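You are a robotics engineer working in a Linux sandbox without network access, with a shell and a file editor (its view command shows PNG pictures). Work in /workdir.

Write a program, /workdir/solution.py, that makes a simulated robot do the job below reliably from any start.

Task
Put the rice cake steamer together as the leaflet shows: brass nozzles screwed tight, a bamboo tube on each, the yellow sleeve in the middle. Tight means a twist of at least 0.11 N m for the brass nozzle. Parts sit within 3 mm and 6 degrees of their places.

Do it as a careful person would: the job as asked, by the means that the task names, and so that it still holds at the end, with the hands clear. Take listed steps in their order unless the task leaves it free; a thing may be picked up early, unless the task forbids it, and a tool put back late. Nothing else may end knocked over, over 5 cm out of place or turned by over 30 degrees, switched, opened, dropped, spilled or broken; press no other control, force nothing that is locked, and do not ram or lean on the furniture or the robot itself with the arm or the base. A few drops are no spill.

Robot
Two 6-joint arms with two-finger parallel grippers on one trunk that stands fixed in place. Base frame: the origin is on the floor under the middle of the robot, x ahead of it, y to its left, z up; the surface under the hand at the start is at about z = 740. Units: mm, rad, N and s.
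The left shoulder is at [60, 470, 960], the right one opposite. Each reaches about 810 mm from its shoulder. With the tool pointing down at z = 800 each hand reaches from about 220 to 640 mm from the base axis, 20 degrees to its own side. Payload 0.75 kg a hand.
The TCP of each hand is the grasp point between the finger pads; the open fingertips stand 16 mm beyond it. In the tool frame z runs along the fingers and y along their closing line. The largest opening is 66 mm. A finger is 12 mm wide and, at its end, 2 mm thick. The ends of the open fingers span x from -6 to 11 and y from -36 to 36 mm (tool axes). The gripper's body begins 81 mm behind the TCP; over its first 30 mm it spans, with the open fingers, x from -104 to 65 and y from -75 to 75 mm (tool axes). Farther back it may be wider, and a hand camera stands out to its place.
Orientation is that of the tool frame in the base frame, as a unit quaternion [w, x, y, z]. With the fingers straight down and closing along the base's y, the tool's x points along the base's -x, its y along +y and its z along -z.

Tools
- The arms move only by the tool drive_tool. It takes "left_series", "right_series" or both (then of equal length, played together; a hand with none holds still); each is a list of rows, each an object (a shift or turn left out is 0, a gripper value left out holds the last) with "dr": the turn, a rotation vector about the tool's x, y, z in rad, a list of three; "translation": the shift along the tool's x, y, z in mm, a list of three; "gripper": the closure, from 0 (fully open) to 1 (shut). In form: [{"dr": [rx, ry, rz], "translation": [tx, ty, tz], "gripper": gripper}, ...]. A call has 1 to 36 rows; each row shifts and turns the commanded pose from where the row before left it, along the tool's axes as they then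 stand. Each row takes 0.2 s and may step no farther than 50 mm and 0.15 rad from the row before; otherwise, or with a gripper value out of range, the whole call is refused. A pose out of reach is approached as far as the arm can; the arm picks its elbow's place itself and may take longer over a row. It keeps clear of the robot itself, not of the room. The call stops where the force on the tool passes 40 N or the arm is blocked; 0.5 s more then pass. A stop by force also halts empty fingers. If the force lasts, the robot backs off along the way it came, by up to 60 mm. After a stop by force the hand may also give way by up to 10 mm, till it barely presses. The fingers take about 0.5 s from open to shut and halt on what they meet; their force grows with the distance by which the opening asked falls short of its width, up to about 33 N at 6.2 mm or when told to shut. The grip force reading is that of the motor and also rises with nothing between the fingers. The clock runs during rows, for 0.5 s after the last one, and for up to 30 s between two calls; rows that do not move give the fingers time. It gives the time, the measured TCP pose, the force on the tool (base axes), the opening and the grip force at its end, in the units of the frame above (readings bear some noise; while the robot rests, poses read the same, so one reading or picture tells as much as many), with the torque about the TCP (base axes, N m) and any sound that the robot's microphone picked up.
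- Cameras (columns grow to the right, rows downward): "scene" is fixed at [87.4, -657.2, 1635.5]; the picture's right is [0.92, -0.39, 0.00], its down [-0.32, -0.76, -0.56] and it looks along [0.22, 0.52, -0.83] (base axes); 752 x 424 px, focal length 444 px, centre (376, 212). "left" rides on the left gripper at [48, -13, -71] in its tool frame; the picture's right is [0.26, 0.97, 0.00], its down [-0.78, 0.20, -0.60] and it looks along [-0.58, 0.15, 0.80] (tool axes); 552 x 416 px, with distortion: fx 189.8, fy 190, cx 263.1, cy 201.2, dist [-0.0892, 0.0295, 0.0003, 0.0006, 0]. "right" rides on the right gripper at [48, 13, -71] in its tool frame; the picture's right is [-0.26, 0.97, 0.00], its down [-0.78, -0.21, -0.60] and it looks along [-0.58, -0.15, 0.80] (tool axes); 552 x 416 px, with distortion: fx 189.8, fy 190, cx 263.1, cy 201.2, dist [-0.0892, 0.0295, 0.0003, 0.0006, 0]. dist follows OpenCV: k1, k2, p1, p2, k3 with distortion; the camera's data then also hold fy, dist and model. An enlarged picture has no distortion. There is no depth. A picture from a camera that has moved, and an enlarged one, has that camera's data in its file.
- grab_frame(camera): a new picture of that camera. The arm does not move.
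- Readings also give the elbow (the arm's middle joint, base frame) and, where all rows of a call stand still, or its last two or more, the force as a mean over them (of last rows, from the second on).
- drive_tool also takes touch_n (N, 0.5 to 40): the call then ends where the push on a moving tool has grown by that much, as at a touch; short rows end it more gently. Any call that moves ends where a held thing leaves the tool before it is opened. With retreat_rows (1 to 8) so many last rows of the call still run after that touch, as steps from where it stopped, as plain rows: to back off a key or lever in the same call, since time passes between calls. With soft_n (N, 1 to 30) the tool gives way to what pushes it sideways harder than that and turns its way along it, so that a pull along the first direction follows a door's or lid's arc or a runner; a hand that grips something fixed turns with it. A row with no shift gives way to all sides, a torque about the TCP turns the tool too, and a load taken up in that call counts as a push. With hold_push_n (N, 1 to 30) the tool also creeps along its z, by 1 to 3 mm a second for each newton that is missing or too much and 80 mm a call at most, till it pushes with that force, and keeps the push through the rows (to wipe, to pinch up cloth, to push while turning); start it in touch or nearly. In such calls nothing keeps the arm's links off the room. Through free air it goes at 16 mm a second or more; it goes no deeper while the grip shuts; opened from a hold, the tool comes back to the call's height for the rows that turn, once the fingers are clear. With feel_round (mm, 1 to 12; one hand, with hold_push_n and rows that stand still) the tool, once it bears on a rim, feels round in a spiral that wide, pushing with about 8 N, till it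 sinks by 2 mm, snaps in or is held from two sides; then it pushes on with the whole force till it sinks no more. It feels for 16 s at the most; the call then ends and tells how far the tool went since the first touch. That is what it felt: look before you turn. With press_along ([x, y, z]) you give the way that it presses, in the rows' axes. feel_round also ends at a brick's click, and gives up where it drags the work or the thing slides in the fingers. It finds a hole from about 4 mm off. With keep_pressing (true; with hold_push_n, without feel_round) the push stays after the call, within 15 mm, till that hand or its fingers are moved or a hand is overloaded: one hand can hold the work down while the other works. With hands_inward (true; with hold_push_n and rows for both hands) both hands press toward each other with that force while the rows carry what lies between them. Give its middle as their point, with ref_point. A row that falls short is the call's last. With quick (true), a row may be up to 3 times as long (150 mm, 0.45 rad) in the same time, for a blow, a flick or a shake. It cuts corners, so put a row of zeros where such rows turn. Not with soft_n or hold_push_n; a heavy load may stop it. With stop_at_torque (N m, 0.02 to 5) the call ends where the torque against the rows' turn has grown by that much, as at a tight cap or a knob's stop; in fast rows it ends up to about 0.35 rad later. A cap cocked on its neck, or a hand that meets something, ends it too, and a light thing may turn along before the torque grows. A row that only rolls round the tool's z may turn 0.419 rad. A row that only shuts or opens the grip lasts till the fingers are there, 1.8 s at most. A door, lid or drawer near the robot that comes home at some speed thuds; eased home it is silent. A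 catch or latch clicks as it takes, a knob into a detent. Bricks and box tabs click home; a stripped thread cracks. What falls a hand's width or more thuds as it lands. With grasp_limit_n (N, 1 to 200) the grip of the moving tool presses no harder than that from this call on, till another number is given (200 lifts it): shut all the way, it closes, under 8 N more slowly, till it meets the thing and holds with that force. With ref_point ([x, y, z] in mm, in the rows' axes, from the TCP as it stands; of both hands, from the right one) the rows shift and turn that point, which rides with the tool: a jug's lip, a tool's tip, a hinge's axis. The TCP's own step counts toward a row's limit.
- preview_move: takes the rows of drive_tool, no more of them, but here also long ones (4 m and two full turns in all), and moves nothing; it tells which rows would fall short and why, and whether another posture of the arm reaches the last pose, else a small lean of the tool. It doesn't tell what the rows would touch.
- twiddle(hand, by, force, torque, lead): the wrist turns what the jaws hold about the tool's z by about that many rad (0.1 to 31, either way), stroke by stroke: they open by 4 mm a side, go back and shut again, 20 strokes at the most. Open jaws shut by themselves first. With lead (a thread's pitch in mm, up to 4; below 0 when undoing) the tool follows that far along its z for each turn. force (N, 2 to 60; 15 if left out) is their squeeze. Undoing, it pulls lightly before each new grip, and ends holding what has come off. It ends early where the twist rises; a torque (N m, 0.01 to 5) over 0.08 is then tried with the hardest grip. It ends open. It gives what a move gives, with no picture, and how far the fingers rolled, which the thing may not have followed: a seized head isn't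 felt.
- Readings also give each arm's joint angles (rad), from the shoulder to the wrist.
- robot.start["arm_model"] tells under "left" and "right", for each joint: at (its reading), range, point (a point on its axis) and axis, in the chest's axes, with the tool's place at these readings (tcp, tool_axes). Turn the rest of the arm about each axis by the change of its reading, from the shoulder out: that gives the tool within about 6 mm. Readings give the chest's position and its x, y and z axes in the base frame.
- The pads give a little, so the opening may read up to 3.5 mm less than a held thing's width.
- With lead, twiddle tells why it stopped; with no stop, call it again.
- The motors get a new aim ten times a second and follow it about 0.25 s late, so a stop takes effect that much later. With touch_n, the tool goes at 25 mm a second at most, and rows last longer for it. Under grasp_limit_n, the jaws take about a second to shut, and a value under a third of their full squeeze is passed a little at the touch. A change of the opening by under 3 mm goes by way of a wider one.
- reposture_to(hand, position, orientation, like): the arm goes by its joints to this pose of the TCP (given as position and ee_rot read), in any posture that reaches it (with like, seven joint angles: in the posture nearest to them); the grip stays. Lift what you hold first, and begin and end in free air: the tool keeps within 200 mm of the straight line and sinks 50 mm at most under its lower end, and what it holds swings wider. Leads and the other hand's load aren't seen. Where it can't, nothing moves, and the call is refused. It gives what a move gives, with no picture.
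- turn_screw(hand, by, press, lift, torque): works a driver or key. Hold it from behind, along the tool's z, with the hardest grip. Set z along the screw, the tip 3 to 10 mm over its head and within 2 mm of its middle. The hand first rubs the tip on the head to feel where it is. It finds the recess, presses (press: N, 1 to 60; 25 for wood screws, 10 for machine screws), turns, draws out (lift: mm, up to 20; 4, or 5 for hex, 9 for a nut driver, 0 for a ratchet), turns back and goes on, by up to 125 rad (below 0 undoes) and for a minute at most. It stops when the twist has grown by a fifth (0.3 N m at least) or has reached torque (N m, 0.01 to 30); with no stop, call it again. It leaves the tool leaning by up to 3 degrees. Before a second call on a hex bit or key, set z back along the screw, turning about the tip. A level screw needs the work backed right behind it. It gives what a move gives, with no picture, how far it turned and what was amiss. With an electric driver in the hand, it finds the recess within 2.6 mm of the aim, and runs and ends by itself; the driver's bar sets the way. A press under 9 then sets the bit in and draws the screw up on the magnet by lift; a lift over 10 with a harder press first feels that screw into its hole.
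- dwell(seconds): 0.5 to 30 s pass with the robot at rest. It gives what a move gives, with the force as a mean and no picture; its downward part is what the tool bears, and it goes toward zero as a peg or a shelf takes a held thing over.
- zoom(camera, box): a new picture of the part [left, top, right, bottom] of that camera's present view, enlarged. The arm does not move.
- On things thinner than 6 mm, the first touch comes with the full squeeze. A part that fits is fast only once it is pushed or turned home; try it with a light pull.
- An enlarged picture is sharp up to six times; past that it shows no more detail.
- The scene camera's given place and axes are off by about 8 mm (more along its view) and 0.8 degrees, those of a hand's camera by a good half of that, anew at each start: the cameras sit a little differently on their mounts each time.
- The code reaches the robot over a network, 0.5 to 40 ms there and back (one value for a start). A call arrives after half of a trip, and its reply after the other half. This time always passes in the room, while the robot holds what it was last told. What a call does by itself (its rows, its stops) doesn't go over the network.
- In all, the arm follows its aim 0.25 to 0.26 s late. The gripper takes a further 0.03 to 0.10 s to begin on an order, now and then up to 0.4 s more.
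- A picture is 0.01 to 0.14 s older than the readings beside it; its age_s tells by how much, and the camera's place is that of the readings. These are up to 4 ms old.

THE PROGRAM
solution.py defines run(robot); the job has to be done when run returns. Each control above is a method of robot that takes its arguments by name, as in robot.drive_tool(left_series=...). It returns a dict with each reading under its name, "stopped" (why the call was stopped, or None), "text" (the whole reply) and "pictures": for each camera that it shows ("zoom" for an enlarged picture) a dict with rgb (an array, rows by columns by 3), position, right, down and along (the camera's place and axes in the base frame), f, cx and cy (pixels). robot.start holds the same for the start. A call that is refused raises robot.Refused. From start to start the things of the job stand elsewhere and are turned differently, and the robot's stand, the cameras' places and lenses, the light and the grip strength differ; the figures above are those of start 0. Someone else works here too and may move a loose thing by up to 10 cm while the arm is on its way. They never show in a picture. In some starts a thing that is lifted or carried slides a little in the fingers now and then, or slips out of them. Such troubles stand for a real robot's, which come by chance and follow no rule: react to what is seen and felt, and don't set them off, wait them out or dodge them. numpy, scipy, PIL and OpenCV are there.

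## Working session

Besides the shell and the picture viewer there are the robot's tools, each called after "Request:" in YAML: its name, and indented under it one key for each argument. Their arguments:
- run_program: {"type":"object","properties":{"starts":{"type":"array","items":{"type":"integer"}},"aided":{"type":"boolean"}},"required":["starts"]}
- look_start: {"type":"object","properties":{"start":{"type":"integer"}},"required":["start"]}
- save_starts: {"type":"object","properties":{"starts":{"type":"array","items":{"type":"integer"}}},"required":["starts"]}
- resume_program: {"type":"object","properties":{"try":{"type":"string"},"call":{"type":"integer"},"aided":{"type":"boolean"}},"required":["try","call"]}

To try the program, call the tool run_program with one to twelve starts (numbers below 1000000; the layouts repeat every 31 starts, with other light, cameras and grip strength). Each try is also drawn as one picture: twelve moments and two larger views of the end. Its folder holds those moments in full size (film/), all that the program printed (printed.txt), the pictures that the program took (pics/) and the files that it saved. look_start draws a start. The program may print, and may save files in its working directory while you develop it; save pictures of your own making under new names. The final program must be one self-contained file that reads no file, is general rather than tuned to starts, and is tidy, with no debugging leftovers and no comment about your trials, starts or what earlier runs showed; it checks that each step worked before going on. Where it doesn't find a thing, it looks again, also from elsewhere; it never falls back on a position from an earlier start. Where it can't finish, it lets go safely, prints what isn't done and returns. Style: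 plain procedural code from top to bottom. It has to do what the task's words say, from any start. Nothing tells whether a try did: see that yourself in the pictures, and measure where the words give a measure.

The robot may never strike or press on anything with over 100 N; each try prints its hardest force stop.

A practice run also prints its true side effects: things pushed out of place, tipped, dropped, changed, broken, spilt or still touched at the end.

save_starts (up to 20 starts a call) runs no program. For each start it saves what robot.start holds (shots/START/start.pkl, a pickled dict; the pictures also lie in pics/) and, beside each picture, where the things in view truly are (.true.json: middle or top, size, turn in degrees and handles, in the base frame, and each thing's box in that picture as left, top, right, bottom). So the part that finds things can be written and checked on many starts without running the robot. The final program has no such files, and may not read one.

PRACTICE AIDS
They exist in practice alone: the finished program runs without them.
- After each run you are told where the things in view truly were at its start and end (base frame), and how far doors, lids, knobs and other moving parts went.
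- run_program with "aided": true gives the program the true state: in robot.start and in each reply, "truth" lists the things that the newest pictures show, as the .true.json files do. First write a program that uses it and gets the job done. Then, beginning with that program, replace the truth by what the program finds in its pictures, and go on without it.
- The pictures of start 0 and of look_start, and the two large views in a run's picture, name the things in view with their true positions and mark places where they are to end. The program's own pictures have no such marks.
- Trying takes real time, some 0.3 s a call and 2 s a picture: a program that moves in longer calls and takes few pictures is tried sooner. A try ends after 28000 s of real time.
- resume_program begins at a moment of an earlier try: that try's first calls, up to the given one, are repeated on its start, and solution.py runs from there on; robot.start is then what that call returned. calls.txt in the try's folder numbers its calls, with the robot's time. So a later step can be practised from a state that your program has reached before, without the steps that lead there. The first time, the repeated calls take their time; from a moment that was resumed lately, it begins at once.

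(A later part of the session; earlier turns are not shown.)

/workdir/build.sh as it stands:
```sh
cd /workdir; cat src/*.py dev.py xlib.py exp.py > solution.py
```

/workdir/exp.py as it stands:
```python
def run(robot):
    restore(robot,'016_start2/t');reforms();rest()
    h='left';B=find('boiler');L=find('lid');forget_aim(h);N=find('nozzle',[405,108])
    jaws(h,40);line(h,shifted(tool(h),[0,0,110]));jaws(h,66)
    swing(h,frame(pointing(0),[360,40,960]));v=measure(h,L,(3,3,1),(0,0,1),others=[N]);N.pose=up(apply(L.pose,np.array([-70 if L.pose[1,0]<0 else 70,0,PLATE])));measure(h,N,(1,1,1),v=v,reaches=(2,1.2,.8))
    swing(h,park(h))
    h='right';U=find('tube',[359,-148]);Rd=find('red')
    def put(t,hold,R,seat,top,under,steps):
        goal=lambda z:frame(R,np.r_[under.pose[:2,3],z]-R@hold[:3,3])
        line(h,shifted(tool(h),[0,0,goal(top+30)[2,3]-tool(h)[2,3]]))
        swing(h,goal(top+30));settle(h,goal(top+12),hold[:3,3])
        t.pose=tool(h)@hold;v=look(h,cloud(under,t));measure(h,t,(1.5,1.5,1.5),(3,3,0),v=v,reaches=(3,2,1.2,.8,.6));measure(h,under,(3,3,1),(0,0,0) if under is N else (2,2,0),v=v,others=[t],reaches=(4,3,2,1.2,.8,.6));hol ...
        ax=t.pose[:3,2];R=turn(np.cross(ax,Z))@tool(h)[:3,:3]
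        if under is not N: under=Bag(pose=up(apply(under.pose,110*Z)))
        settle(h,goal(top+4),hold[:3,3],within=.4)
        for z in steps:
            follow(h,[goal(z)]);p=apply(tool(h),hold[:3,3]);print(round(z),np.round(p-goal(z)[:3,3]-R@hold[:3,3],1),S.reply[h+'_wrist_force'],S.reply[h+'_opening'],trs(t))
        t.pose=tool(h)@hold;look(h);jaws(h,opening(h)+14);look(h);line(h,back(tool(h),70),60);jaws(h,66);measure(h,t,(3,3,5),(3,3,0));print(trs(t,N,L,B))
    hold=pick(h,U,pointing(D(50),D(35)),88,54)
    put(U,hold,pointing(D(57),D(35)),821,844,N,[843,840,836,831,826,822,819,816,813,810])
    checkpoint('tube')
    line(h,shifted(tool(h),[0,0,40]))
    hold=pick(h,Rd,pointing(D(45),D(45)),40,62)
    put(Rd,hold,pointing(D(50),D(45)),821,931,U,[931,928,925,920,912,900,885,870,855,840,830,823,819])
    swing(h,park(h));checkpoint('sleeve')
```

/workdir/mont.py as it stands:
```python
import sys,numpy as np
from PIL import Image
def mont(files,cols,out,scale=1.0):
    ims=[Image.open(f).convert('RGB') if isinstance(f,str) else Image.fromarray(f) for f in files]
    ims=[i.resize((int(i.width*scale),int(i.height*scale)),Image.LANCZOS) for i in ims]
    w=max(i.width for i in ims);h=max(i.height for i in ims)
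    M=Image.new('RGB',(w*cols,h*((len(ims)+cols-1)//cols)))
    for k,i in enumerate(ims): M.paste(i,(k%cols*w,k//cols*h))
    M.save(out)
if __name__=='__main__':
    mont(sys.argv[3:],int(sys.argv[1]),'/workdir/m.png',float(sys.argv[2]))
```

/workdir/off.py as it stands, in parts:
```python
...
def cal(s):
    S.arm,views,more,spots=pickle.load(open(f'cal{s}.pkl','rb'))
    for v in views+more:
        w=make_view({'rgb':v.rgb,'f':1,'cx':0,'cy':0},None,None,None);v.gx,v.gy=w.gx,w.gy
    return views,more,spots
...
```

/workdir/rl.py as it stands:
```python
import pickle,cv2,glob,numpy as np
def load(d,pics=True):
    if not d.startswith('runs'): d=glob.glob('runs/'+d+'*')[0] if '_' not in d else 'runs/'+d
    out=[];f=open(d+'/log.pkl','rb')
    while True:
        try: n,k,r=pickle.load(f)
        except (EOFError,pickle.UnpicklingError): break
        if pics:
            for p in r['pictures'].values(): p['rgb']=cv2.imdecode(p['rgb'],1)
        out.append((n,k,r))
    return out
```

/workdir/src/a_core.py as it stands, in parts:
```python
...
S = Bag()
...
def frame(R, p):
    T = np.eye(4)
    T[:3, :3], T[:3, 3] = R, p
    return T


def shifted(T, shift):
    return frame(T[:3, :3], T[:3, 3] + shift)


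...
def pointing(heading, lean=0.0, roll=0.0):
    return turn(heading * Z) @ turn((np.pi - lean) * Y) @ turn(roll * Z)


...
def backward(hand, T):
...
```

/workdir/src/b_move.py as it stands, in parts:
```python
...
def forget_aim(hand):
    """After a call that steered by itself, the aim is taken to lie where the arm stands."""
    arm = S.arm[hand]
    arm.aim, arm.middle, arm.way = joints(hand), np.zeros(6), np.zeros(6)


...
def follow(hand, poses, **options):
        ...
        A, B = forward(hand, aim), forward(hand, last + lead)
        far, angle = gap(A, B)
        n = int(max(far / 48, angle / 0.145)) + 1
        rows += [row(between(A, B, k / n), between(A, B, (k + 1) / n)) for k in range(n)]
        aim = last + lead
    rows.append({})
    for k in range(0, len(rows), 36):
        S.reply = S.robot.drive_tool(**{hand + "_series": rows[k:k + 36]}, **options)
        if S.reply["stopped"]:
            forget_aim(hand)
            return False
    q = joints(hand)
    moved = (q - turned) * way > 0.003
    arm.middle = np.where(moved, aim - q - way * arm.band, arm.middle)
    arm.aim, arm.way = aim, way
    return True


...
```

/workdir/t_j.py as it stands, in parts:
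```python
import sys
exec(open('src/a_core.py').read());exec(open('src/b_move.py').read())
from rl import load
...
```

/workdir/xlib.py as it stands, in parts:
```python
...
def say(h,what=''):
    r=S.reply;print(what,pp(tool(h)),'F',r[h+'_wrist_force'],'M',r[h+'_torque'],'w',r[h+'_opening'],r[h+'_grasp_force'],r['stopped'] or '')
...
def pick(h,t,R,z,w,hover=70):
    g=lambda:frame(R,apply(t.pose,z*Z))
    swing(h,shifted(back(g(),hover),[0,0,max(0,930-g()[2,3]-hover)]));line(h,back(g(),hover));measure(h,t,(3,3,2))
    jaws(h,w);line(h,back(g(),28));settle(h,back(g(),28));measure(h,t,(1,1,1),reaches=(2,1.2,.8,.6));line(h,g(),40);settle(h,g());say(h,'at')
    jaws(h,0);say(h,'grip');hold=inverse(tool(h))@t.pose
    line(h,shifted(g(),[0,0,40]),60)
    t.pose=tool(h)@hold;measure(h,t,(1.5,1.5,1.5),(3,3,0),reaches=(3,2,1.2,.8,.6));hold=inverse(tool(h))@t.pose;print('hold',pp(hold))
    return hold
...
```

```bash
cd /workdir; python - <<'EOF'
exec(open('off.py').read())
import glob
for d in ['009_start2','010_start2','011_start2','012_start2','013_start2','014_start2','015_start2','016_start2']:
  L=load(d,False);print(d,L[0][2]['right_joint angles'])
  for i,(n,k,r) in enumerate(L):
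    if n=='drive_tool' and 'right_series' in k:
        print(i,len(k['right_series']),r['time'],r['right_position'],r['right_joint angles'],r['stopped'],[l[60:] for l in r['text'].split('\n') if 'out of reach' in l])
r=load('018_start2',False)[10][2];print(r['text']);print(r.keys())
EOF
```

```text
009_start2 [-0.056, -0.545, 0.0, 2.072, 0.019, 1.606, -0.058]
1 17 71.5 [324.1, -129.6, 988.7] [0.641, -0.044, 0.0, 2.154, 1.197, 0.667, -1.593] None []
6 17 82.8 [256.2, -484.9, 1063.0] [-0.061, -0.538, 0.0, 2.061, -0.014, 1.62, 0.0] None []
010_start2 [-0.061, -0.543, 0.0, 2.054, -0.014, 1.623, 0.003]
011_start2 [-0.061, -0.545, 0.0, 2.054, -0.014, 1.623, 0.003]
13 16 207.0 [328.2, -151.5, 978.6] [0.862, -0.169, 0.0, 2.337, 0.382, 0.049, -0.363] None ["ow 12 (row 12: the arm can't take that pose from this posture; short by 7.0 mm and 0.017 rad)"]
16 23 209.0 [328.0, -151.4, 978.2] [0.862, -0.169, 0.0, 2.337, 0.401, 0.049, -0.377] None ["ow 1 (row 1: the arm can't take that pose from this posture; short by 20.0 mm and 0.087 rad)"]
012_start2 [0.866, -0.168, 0.0, 2.34, 0.454, 0.038, -0.429]
013_start2 [0.867, -0.166, 0.0, 2.34, 0.457, 0.038, -0.431]
014_start2 [0.866, -0.168, 0.0, 2.34, 0.454, 0.038, -0.429]
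015_start2 [0.867, -0.168, 0.0, 2.34, 0.457, 0.038, -0.431]
016_start2 [0.867, -0.166, 0.0, 2.34, 0.457, 0.038, -0.431]
time: 450.4
left_position: [284.3, 485.3, 1067.3]
left_ee_rot: [0.02, -0.017, 1.0, -0.011]
left_wrist_force: [3.4, -0.4, 0.3]
left_torque: [0.05, -0.19, 0.03]
left_opening: 65.9
left_grasp_force: 0.1
left_joint angles: [-0.089, -0.469, 0.0, 1.998, 0.024, 1.574, -0.054]
left_elbow: [-23.5, 462.5, 1253.1]
right_position: [190.2, -416.5, 971.8]
right_ee_rot: [0.377, -0.233, 0.896, 0.032]
right_wrist_force: [0.4, -0.2, 0.8]
right_torque: [0.08, 0.04, 0.09]
right_opening: 65.8
right_grasp_force: 0.1
right_joint angles: [1.789, -1.424, 0.0, 2.82, -0.768, 1.614, 1.194]
right_elbow: [123.5, -752.4, 1064.0]
right hand out of reach, approached as far as the arm can: row 8 (row 8: the arm can't take that pose from this posture; short by 16.0 mm and 0.052 rad)
right joints allow a turn about the tool's z of: [0.349, -0.175]
chest position: [-0.0, -0.1, 959.9]
chest axes: [[1.0, 0.0, 0.0], [0.0, 1.0, 0.0], [0.0, 0.0, 1.0]]
dict_keys(['stopped', 'text', 'time', 'left_position', 'left_ee_rot', 'left_wrist_force', 'left_torque', 'left_opening', 'left_grasp_force', 'left_joint angles', 'left_elbow', 'right_position', 'right_ee_rot', 'right_wrist_force', 'right_torque', 'right_opening', 'right_grasp_force', 'right_joint angles', 'right_elbow', 'right hand out of reach, approached as far as the arm can', "right joints allow a turn about the tool's z of", 'chest position', 'chest axes', 'truth', 'pictures'])
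```

```bash
cd /workdir; python - <<'EOF'
s=open('src/b_move.py').read()
s=s.replace('''        if S.reply["stopped"]:
            forget_aim(hand)''','''        if S.reply["stopped"] or "out of reach" in S.reply["text"]:
            forget_aim(hand)''')
open('src/b_move.py','w').write(s)
s=open('exp.py').read()
s=s.replace("h='right';U=","h='right';S.reply=S.robot.reposture_to(hand=h,position=[260,-400,1060],orientation=[0,0,1,0],like=[0.2,-.5,0,2.06,0,1.6,.2]);forget_aim(h);say(h);U=")
s=s.replace("pick(h,U,pointing(D(50),D(35)),88,54)","pick(h,U,pointing(D(85),D(35)),88,54)").replace("pick(h,Rd,pointing(D(45),D(45)),40,62)","pick(h,Rd,pointing(D(115),D(45)),40,62)")
open('exp.py','w').write(s)
EOF
python - <<'EOF'
exec(open('/workdir/off.py').read())
D=np.radians
for p,hd,ln in (([359,-148,838],85,35),([316,-223,790],115,45),([404,108,941],57,35),([404,108,980],50,45),([404,108,861],50,45)):
    T=frame(pointing(D(hd),D(ln)),p);print(backward('right',T),backward('right',shifted(T,-70*T[:3,2])),backward('right',shifted(T,[0,0,120])))
EOF
sh build.sh
```

```text
[ 0.62  0.33  2.07  1.01  0.54 -1.7 ] [ 0.53  0.13  2.12  0.84  0.68 -1.57] [ 0.62  0.09  1.93  0.65  0.8  -1.25]
[ 0.36  0.5   2.15  1.07  0.93 -2.51] [ 0.22  0.36  2.12  0.9   1.08 -2.41] [ 0.36  0.17  2.11  0.89  1.14 -2.15]
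[ 1.04  0.81  0.82 -0.03  0.9   0.06] [ 1.05  0.6   1.01 -0.04  0.92  0.06] None
[ 1.08  0.68  1.   -0.23  0.7   0.32] [ 1.1   0.46  1.21 -0.24  0.71  0.35] [ 1.08  0.8   0.38 -0.15  1.19  0.2 ]
[ 1.08  0.81  1.17 -0.37  0.41  0.49] [ 1.1   0.58  1.43 -0.42  0.39  0.56] [ 1.08  0.68  1.   -0.22  0.7   0.32]
```

Request:
resume_program:
  try: "016_start2"
  call: 318
  aided: true

```text
start 2: the program ran to its end; ended at 576 s after 125 calls; force stops 1, the hardest at 43 N; side effects: none; picture: runs/019_start2/film.png
truly, at the start (base frame, mm): steamer boiler middle [451.0, 20.0, 772.0], turned -32.0 degrees; steamer lid middle [485.0, 368.0, 764.0], turned -87.0 degrees; bamboo tube middle [307.0, -293.0, 805.0], turned -106.0 degrees; red rattan sleeve middle [316.0, -223.0, 777.0], turned -105.0 degrees; bamboo tube middle [476.0, -253.0, 805.0], turned -54.0 degrees; yellow rattan sleeve middle [373.0, -407.0, 767.0], turned 173.0 degrees; bamboo tube middle [359.0, -148.0, 805.0], turned -47.0 degrees; green rattan sleeve middle [555.0, -220.0, 767.0], turned 2.0 degrees; brass nozzle middle [273.0, 273.0, 757.0], turned -99.0 degrees; brass nozzle middle [332.0, 418.0, 767.0], turned -165.0 degrees; brass nozzle middle [586.0, 182.0, 757.0], turned -76.0 degrees; tube board middle [403.0, -242.0, 756.0], turned -90.0 degrees; nozzle board middle [445.0, 366.0, 756.0], turned -87.0 degrees
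truly, at the end (base frame, mm): steamer boiler middle [407.0, 37.0, 772.0], turned -90.0 degrees; steamer lid middle [407.0, 37.0, 811.0], turned -91.0 degrees; bamboo tube middle [305.0, -335.0, 764.0], turned -176.0 degrees; red rattan sleeve middle [408.0, 109.0, 848.0], turned -171.0 degrees; bamboo tube middle [476.0, -253.0, 805.0], turned -54.0 degrees; yellow rattan sleeve middle [373.0, -407.0, 767.0], turned 173.0 degrees; bamboo tube middle [408.0, 108.0, 875.0], turned -74.0 degrees; green rattan sleeve middle [555.0, -220.0, 767.0], turned 2.0 degrees; brass nozzle middle [408.0, 107.0, 826.0], turned 41.0 degrees; brass nozzle middle [332.0, 418.0, 767.0], turned -165.0 degrees; brass nozzle middle [586.0, 182.0, 757.0], turned -76.0 degrees; nozzle board middle [445.0, 366.0, 756.0], turned -87.0 degrees; tube board middle [403.0, -242.0, 756.0], turned -90.0 degrees; red tea towel middle [452.0, -746.0, 762.0]
, 903] -75 T1
840 [-0.2  2.1  0.1] [-3.6, -7.2, 0.4] 27.6  [409, 108, 895] -75 T1
836 [0.9 1.2 2.9] [5.4, 10.3, 1.4] 27.6  [409, 108, 893] -75
831 [ 0.  -0.9  0.2] [-0.9, 0.2, 2.2] 27.6  [408, 106, 886] -75
826 [-0.9 -1.2 -2. ] [0.4, 0.8, 1.1] 27.6  [408, 106, 879] -75 T1
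822 [-0.8 -1.6 -1.1] [-6.5, -9.0, 1.8] 27.6  [408, 106, 875] -75 T1
819 [1.4 1.6 1.7] [0.9, 2.0, 4.6] 27.5  [409, 108, 875] -75 T1
816 [2.1 2.5 4.6] [2.3, 3.5, 9.6] 27.5  [409, 108, 875] -75 T1
813 [1.6 3.1 7.6] [3.5, 7.1, 12.4] 27.5  [409, 108, 875] -76 T1
810 [ 1.4  2.6 10.2] [-4.5, -8.0, 12.8] 27.5  [409, 108, 875] -76 T1
 meas tube [405.9 110.8 820.7] z[-0.3  0.1] yaw-74.6 d [-1.5 -2.   0.5] 0.73 135
 [408, 108, 875] -76 [408, 107, 826] 41 [407, 37, 811] -91 [407, 37, 772] -90
checkpoint tube 65
 meas sleeve [ 317.1 -221.   750.9] z[-0. -0.] yaw-105.0 d [ 0.1 -1.1  1. ] 0.78 118
 meas sleeve [ 316.5 -220.5  750.6] z[-0. -0.] yaw-105.0 d [-0.6  0.5 -0.3] 0.8 123
at [ 316.5 -220.4  789.7] z[-17.5  36.4] yaw-65.0 F [0.5, -0.5, -3.3] M [0.02, -0.02, -0.02] w 61.4 0.1 
grip [ 316.7 -220.3  790.5] z[-17.6  36.5] yaw-64.5 F [0.6, 0.4, -0.5] M [0.04, 0.02, 0.0] w 36.4 32.9 
 meas sleeve [ 317.3 -220.3  793.6] z[-1.2  1.2] yaw-105.5 d [-0.4  0.1  0.6] 0.92 107
hold [27.8  0.3 27.9] z[-41.6   0.3] yaw51.0
 meas sleeve [404.7 110.5 941.5] z[0.6 1.5] yaw-170.7 d [-0.3 -0.6  0.4] 0.94 105
 meas tube [405.9 110.7 821. ] z[0.2 0.7] yaw-74.6 d [ 0.  -0.1  0.2] 0.73 64
931 [-0.3  0.4  5.4] [-3.1, -5.6, 0.7] 36.4  [408, 108, 964] -171 T2
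928 [ 0.6  0.7 -0.4] [1.0, 1.9, 1.5] 36.4  [408, 108, 955] -171 T1
925 [0.1 0.7 0.8] [3.4, 8.0, 0.4] 36.4  [408, 108, 953] -170 T1
920 [ 0.1  1.6 -2.3] [1.1, 2.3, 3.0] 36.4  [408, 109, 945] -170 T1
912 [ 1.4  0.2 -0.1] [0.3, 0.3, 1.8] 36.4  [409, 108, 939] -171 T1
900 [ 0.8 -0.7 -0.8] [1.4, 1.3, 2.1] 36.4  [408, 107, 927] -171 T1
885 [-0.5 -0.5 -0.1] [0.9, 1.6, 2.1] 36.4  [407, 107, 912] -171 T1
870 [-0.8  0.2 -1.7] [-0.9, -1.5, 1.6] 36.4  [407, 108, 896] -171 T1
855 [ 0.5 -0.5  1.3] [0.3, 1.6, 2.7] 36.4  [408, 107, 884] -171 T1
840 [ 1.4  0.5 -0.7] [0.4, 0.3, 1.8] 36.4  [409, 108, 867] -171 T1
830 [ 1.3 -0.2  0.5] [-0.3, 1.7, 1.8] 36.4  [409, 108, 858] -171 T1
823 [ 0.4 -0.9 -1.8] [-1.0, -2.1, 1.4] 36.4  [408, 107, 849] -171
819 [0.  0.8 1.4] [0.9, 0.4, 3.3] 36.4  [407, 108, 848] -170 T1
 meas sleeve [405.7 111.9 820. ] z[0.1 0.5] yaw-170.5 d [-0.6 -0.8 -0.4] 0.57 124
 [408, 109, 848] -171 [408, 107, 826] 41 [407, 37, 811] -91 [407, 37, 772] -90
checkpoint sleeve 125
```

View /workdir/runs/019_start2/film.png

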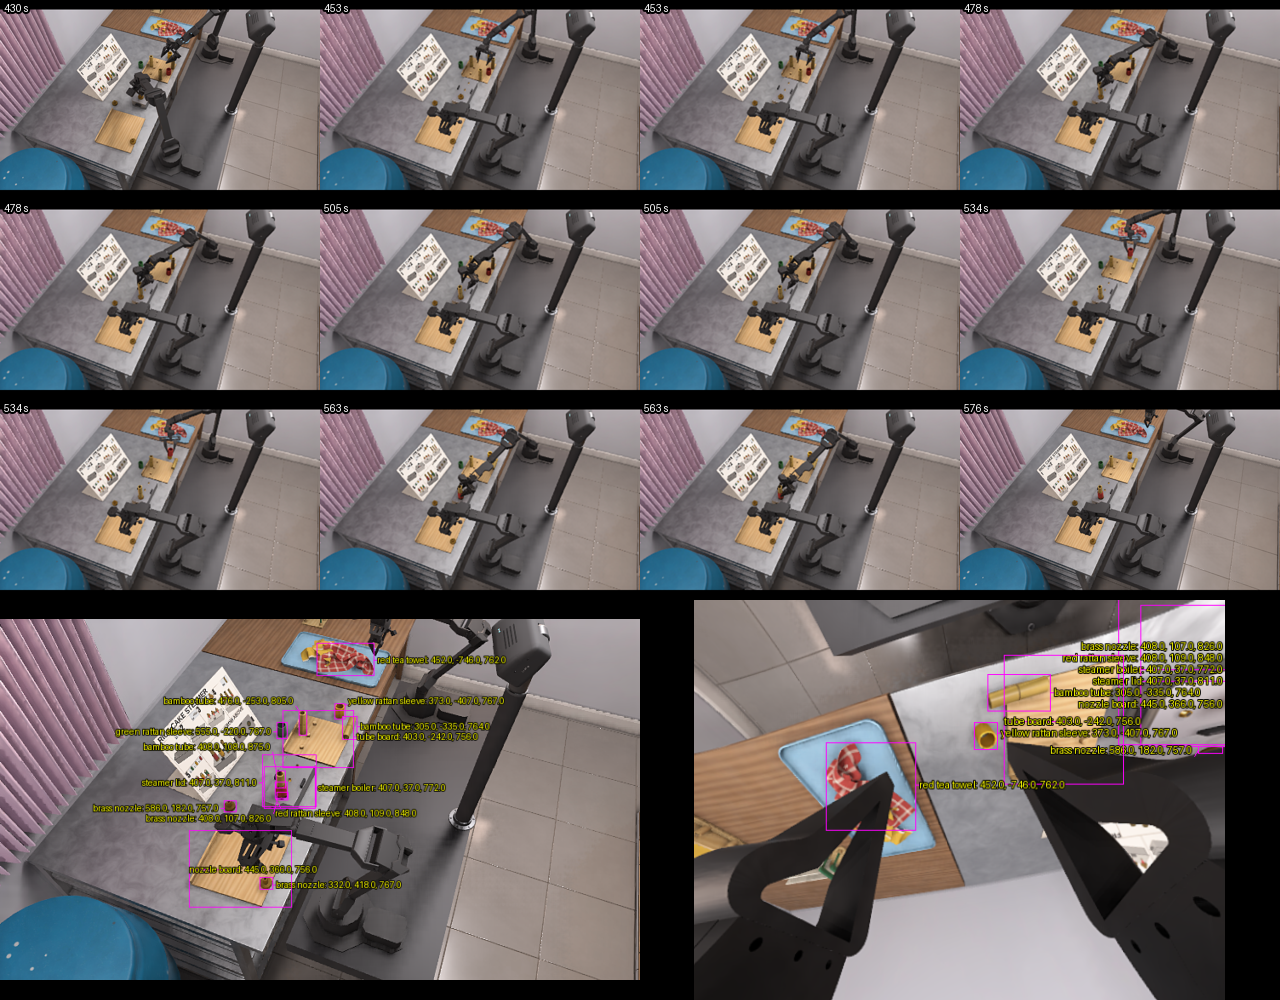

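```bash
cd /workdir; head -16 runs/019_start2/printed.txt; ls runs/019_start2/; python mont.py 4 0.8 $(ls runs/019_start2/d0*.png | tail -12)
```

```text
 meas lid [404.2  39.3 798. ] z[0.1 0.2] yaw-90.3 d [0.2 0.2 0.7] 0.71 320
 meas nozzle [404.7 109.3 809.4] z[-0. -0.] yaw0.0 d [ 0.2  0.  -0.4] 0.75 146
 [ 259.1 -394.9 1052.4] z[-0.7  0.8] yaw-176.4 F [1.0, 0.3, -4.1] M [0.12, -0.12, 0.0] w 65.8 0.0 
 meas tube [ 358.4 -145.5  751.3] z[-0.  0.] yaw-47.0 d [ 0.1 -0.5  1.3] 0.65 135
 meas tube [ 358.1 -145.8  751.3] z[-0.  0.] yaw-47.0 d [-0.3 -0.3 -0. ] 0.71 135
at [ 359.4 -143.9  842. ] z[ 3.1 32.9] yaw-96.2 F [3.6, 2.5, -2.6] M [-0.01, 0.07, 0.13] w 53.7 0.1 
grip [ 359.3 -143.9  842.1] z[ 3.1 32.9] yaw-96.2 F [2.6, 2.0, 0.1] M [0.02, -0.01, -0.02] w 27.6 32.9 
 meas tube [ 354.8 -149.3  785.5] z[-0.2  0.6] yaw-46.2 d [0.9 0.4 0.4] 0.84 114
hold [53.9 -0.2 73.2] z[-33.3   0.7] yaw-55.1
 meas tube [404.8 109.7 858.1] z[-0.2  0.9] yaw-74.7 d [-0.7 -0.4 -0.4] 0.79 114
 meas nozzle [405.9 110.2 809.2] z[-0. -0.] yaw0.0 d [ 1.2  0.8 -0.2] 0.76 65
843 [ 2.  -0.2  5. ] [-5.4, -8.4, -1.3] 27.6  [410, 106, 903] -75 T1
840 [-0.2  2.1  0.1] [-3.6, -7.2, 0.4] 27.6  [409, 108, 895] -75 T1
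836 [0.9 1.2 2.9] [5.4, 10.3, 1.4] 27.6  [409, 108, 893] -75
831 [ 0.  -0.9  0.2] [-0.9, 0.2, 2.2] 27.6  [408, 106, 886] -75
826 [-0.9 -1.2 -2. ] [0.4, 0.8, 1.1] 27.6  [408, 106, 879] -75 T1
calls.txt
d0007_lid.png
d0007_nozzle.png
d0013_tube.png
d0019_tube.png
d0030_tube.png
d0040_nozzle.png
d0040_tube.png
d0065_tube.png
d0070_sleeve.png
d0077_sleeve.png
d0086_sleeve.png
d0096_sleeve.png
d0096_tube.png
d0124_sleeve.png
film
film.png
log.pkl
pics
printed.txt
sleeve.pkl
solution.py
tube.pkl
```

View /workdir/m.png

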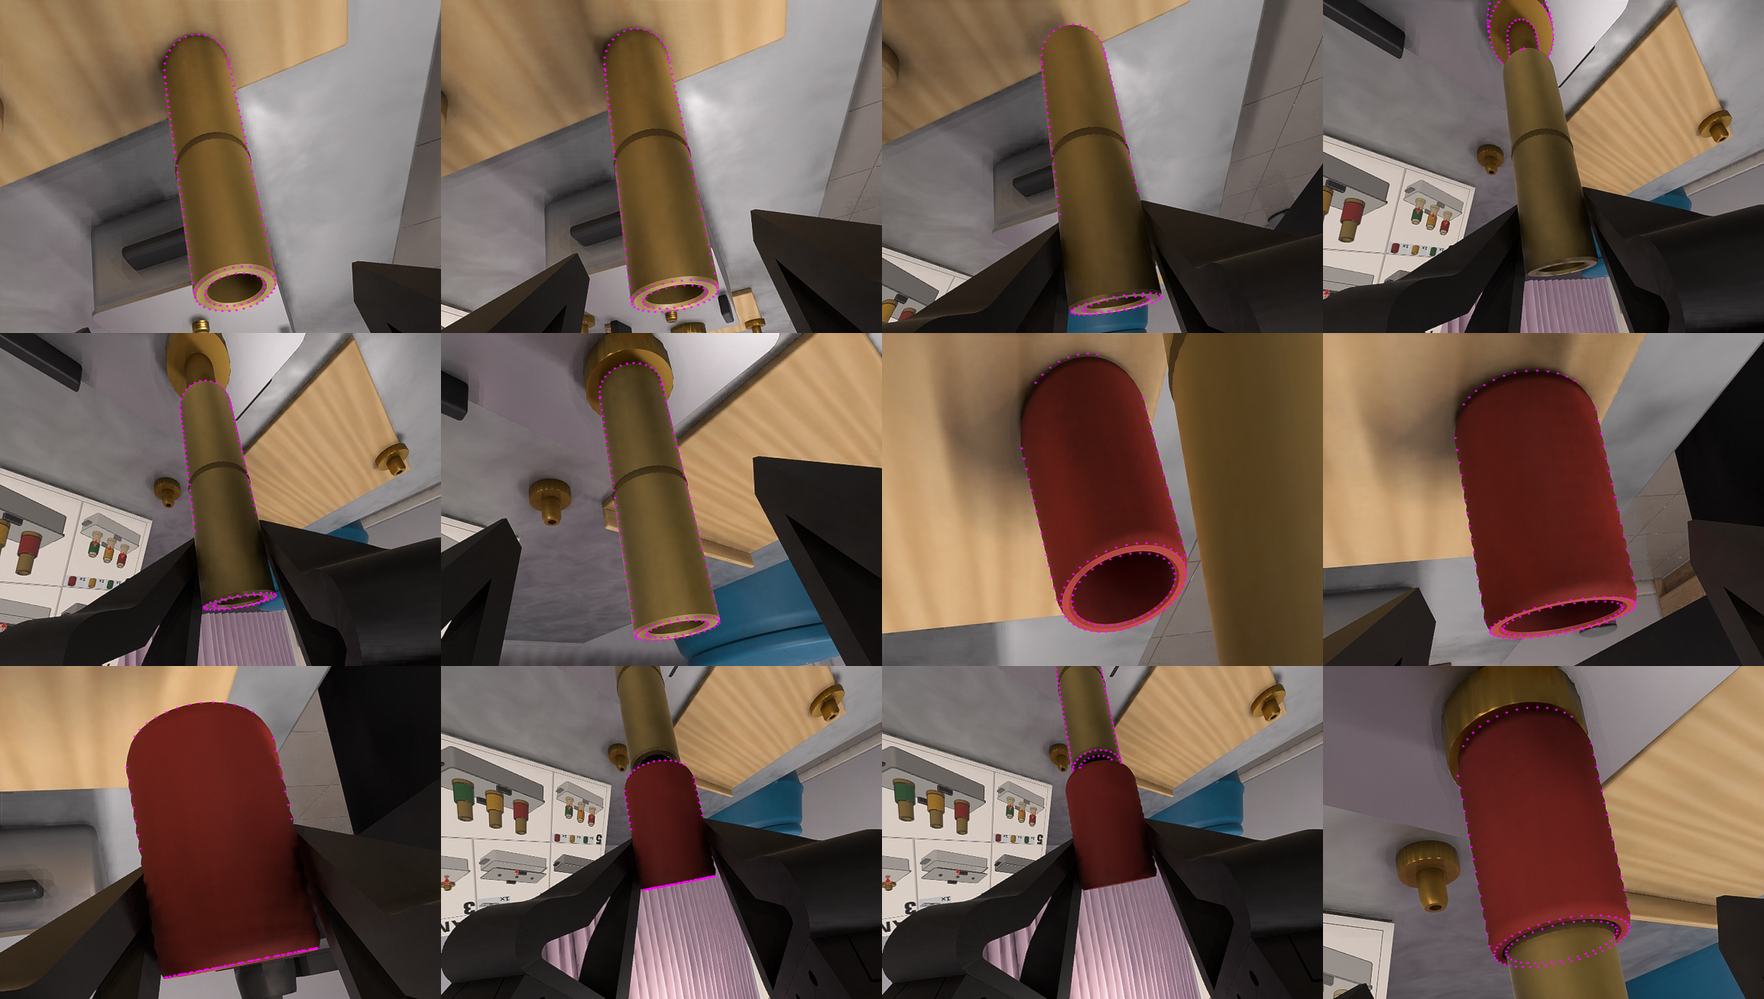

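```bash
cd /workdir
python - <<'EOF'
exec(open('off.py').read())
L=load('019_start2',False)
for i,(n,k,r) in enumerate(L):
    if r.get('stopped') or 'sound' in r.get('text','') or 'micro' in r.get('text',''): print(i,n,r['time'],r['right_position'],r['right_wrist_force'],r['stopped'],[l for l in r['text'].split('\n') if 'sound' in l or 'micro' in l])
    if 64<=i<=72 and 'right_position' in r: print(i,n,r['right_position'],r['right_joint angles'],[(t['centre'],t['tilt']) for t in r.get('truth',[]) if 'bamboo' in t['name'] and t['centre'][0]<350])
d=pickle.load(open('shots/0/start.pkl','rb'));print(d['arm_model']['left']['range'],d['arm_model']['right']['range'])
ims=[]
for s in (3,9):
    views,more,spots=cal(s);print(s,len(spots),np.histogram(spots[:,2],np.arange(720,780,3))[0])
    ims+=[views[i].rgb for i in (8,11,14)]
mont(ims,3,'m.png',1.15)
EOF
```

```text
64 dwell [386.5, 67.0, 916.7] [1.038, 0.684, 0.0, 1.108, -0.056, 0.827, 0.133] [([307.0, -293.0, 805.0], 0)]
66 drive_tool [385.9, 65.0, 953.4] [1.038, 0.656, 0.0, 1.028, -0.056, 0.944, 0.131] [([307.0, -293.0, 805.0], 0)]
67 drive_tool [339.3, -265.2, 919.0] [0.223, 0.171, 0.0, 2.065, 0.82, 1.237, -2.154] [([307.0, -293.0, 805.0], 0)]
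68 drive_tool 512.7 [339.2, -248.0, 870.2] [0.7, 1.2, 3.0] stopped in row 7 (right hand): the force on the tool passed its limit at 43 N (the readings are from after the stop); the commanded pose is now the measured one []
68 drive_tool [339.2, -248.0, 870.2] [0.248, 0.316, 0.0, 2.096, 0.941, 1.145, -2.224] [([307.0, -282.0, 806.0], 11)]
69 dwell [338.9, -248.3, 870.3] [0.248, 0.314, 0.0, 2.096, 0.937, 1.147, -2.222] [([307.0, -283.0, 806.0], 11)]
71 drive_tool [338.8, -248.6, 870.4] [0.248, 0.314, 0.0, 2.096, 0.935, 1.147, -2.22] [([308.0, -283.0, 806.0], 11)]
72 drive_tool [325.1, -244.3, 810.6] [0.295, 0.443, 0.0, 2.133, 0.965, 1.007, -2.417] [([305.0, -335.0, 764.0], 90)]
[[-3.05433, 3.05433], [-1.81514, 1.22173], [0.0, 0.0], [0.03491, 3.10669], [-3.05433, 3.05433], [-1.8326, 2.19911], [-3.05433, 3.05433]] [[-3.05433, 3.05433], [-1.81514, 1.22173], [0.0, 0.0], [0.03491, 3.10669], [-3.05433, 3.05433], [-1.8326, 2.19911], [-3.05433, 3.05433]]
3 194 [0 0 0 0 0 0 7 2 3 2 4 1 0 3 1 1 0 0 2]
9 276 [ 0  0  0  0  0  6  9 10  3  3  7  1  3  3  0  1  2  1  3]
```

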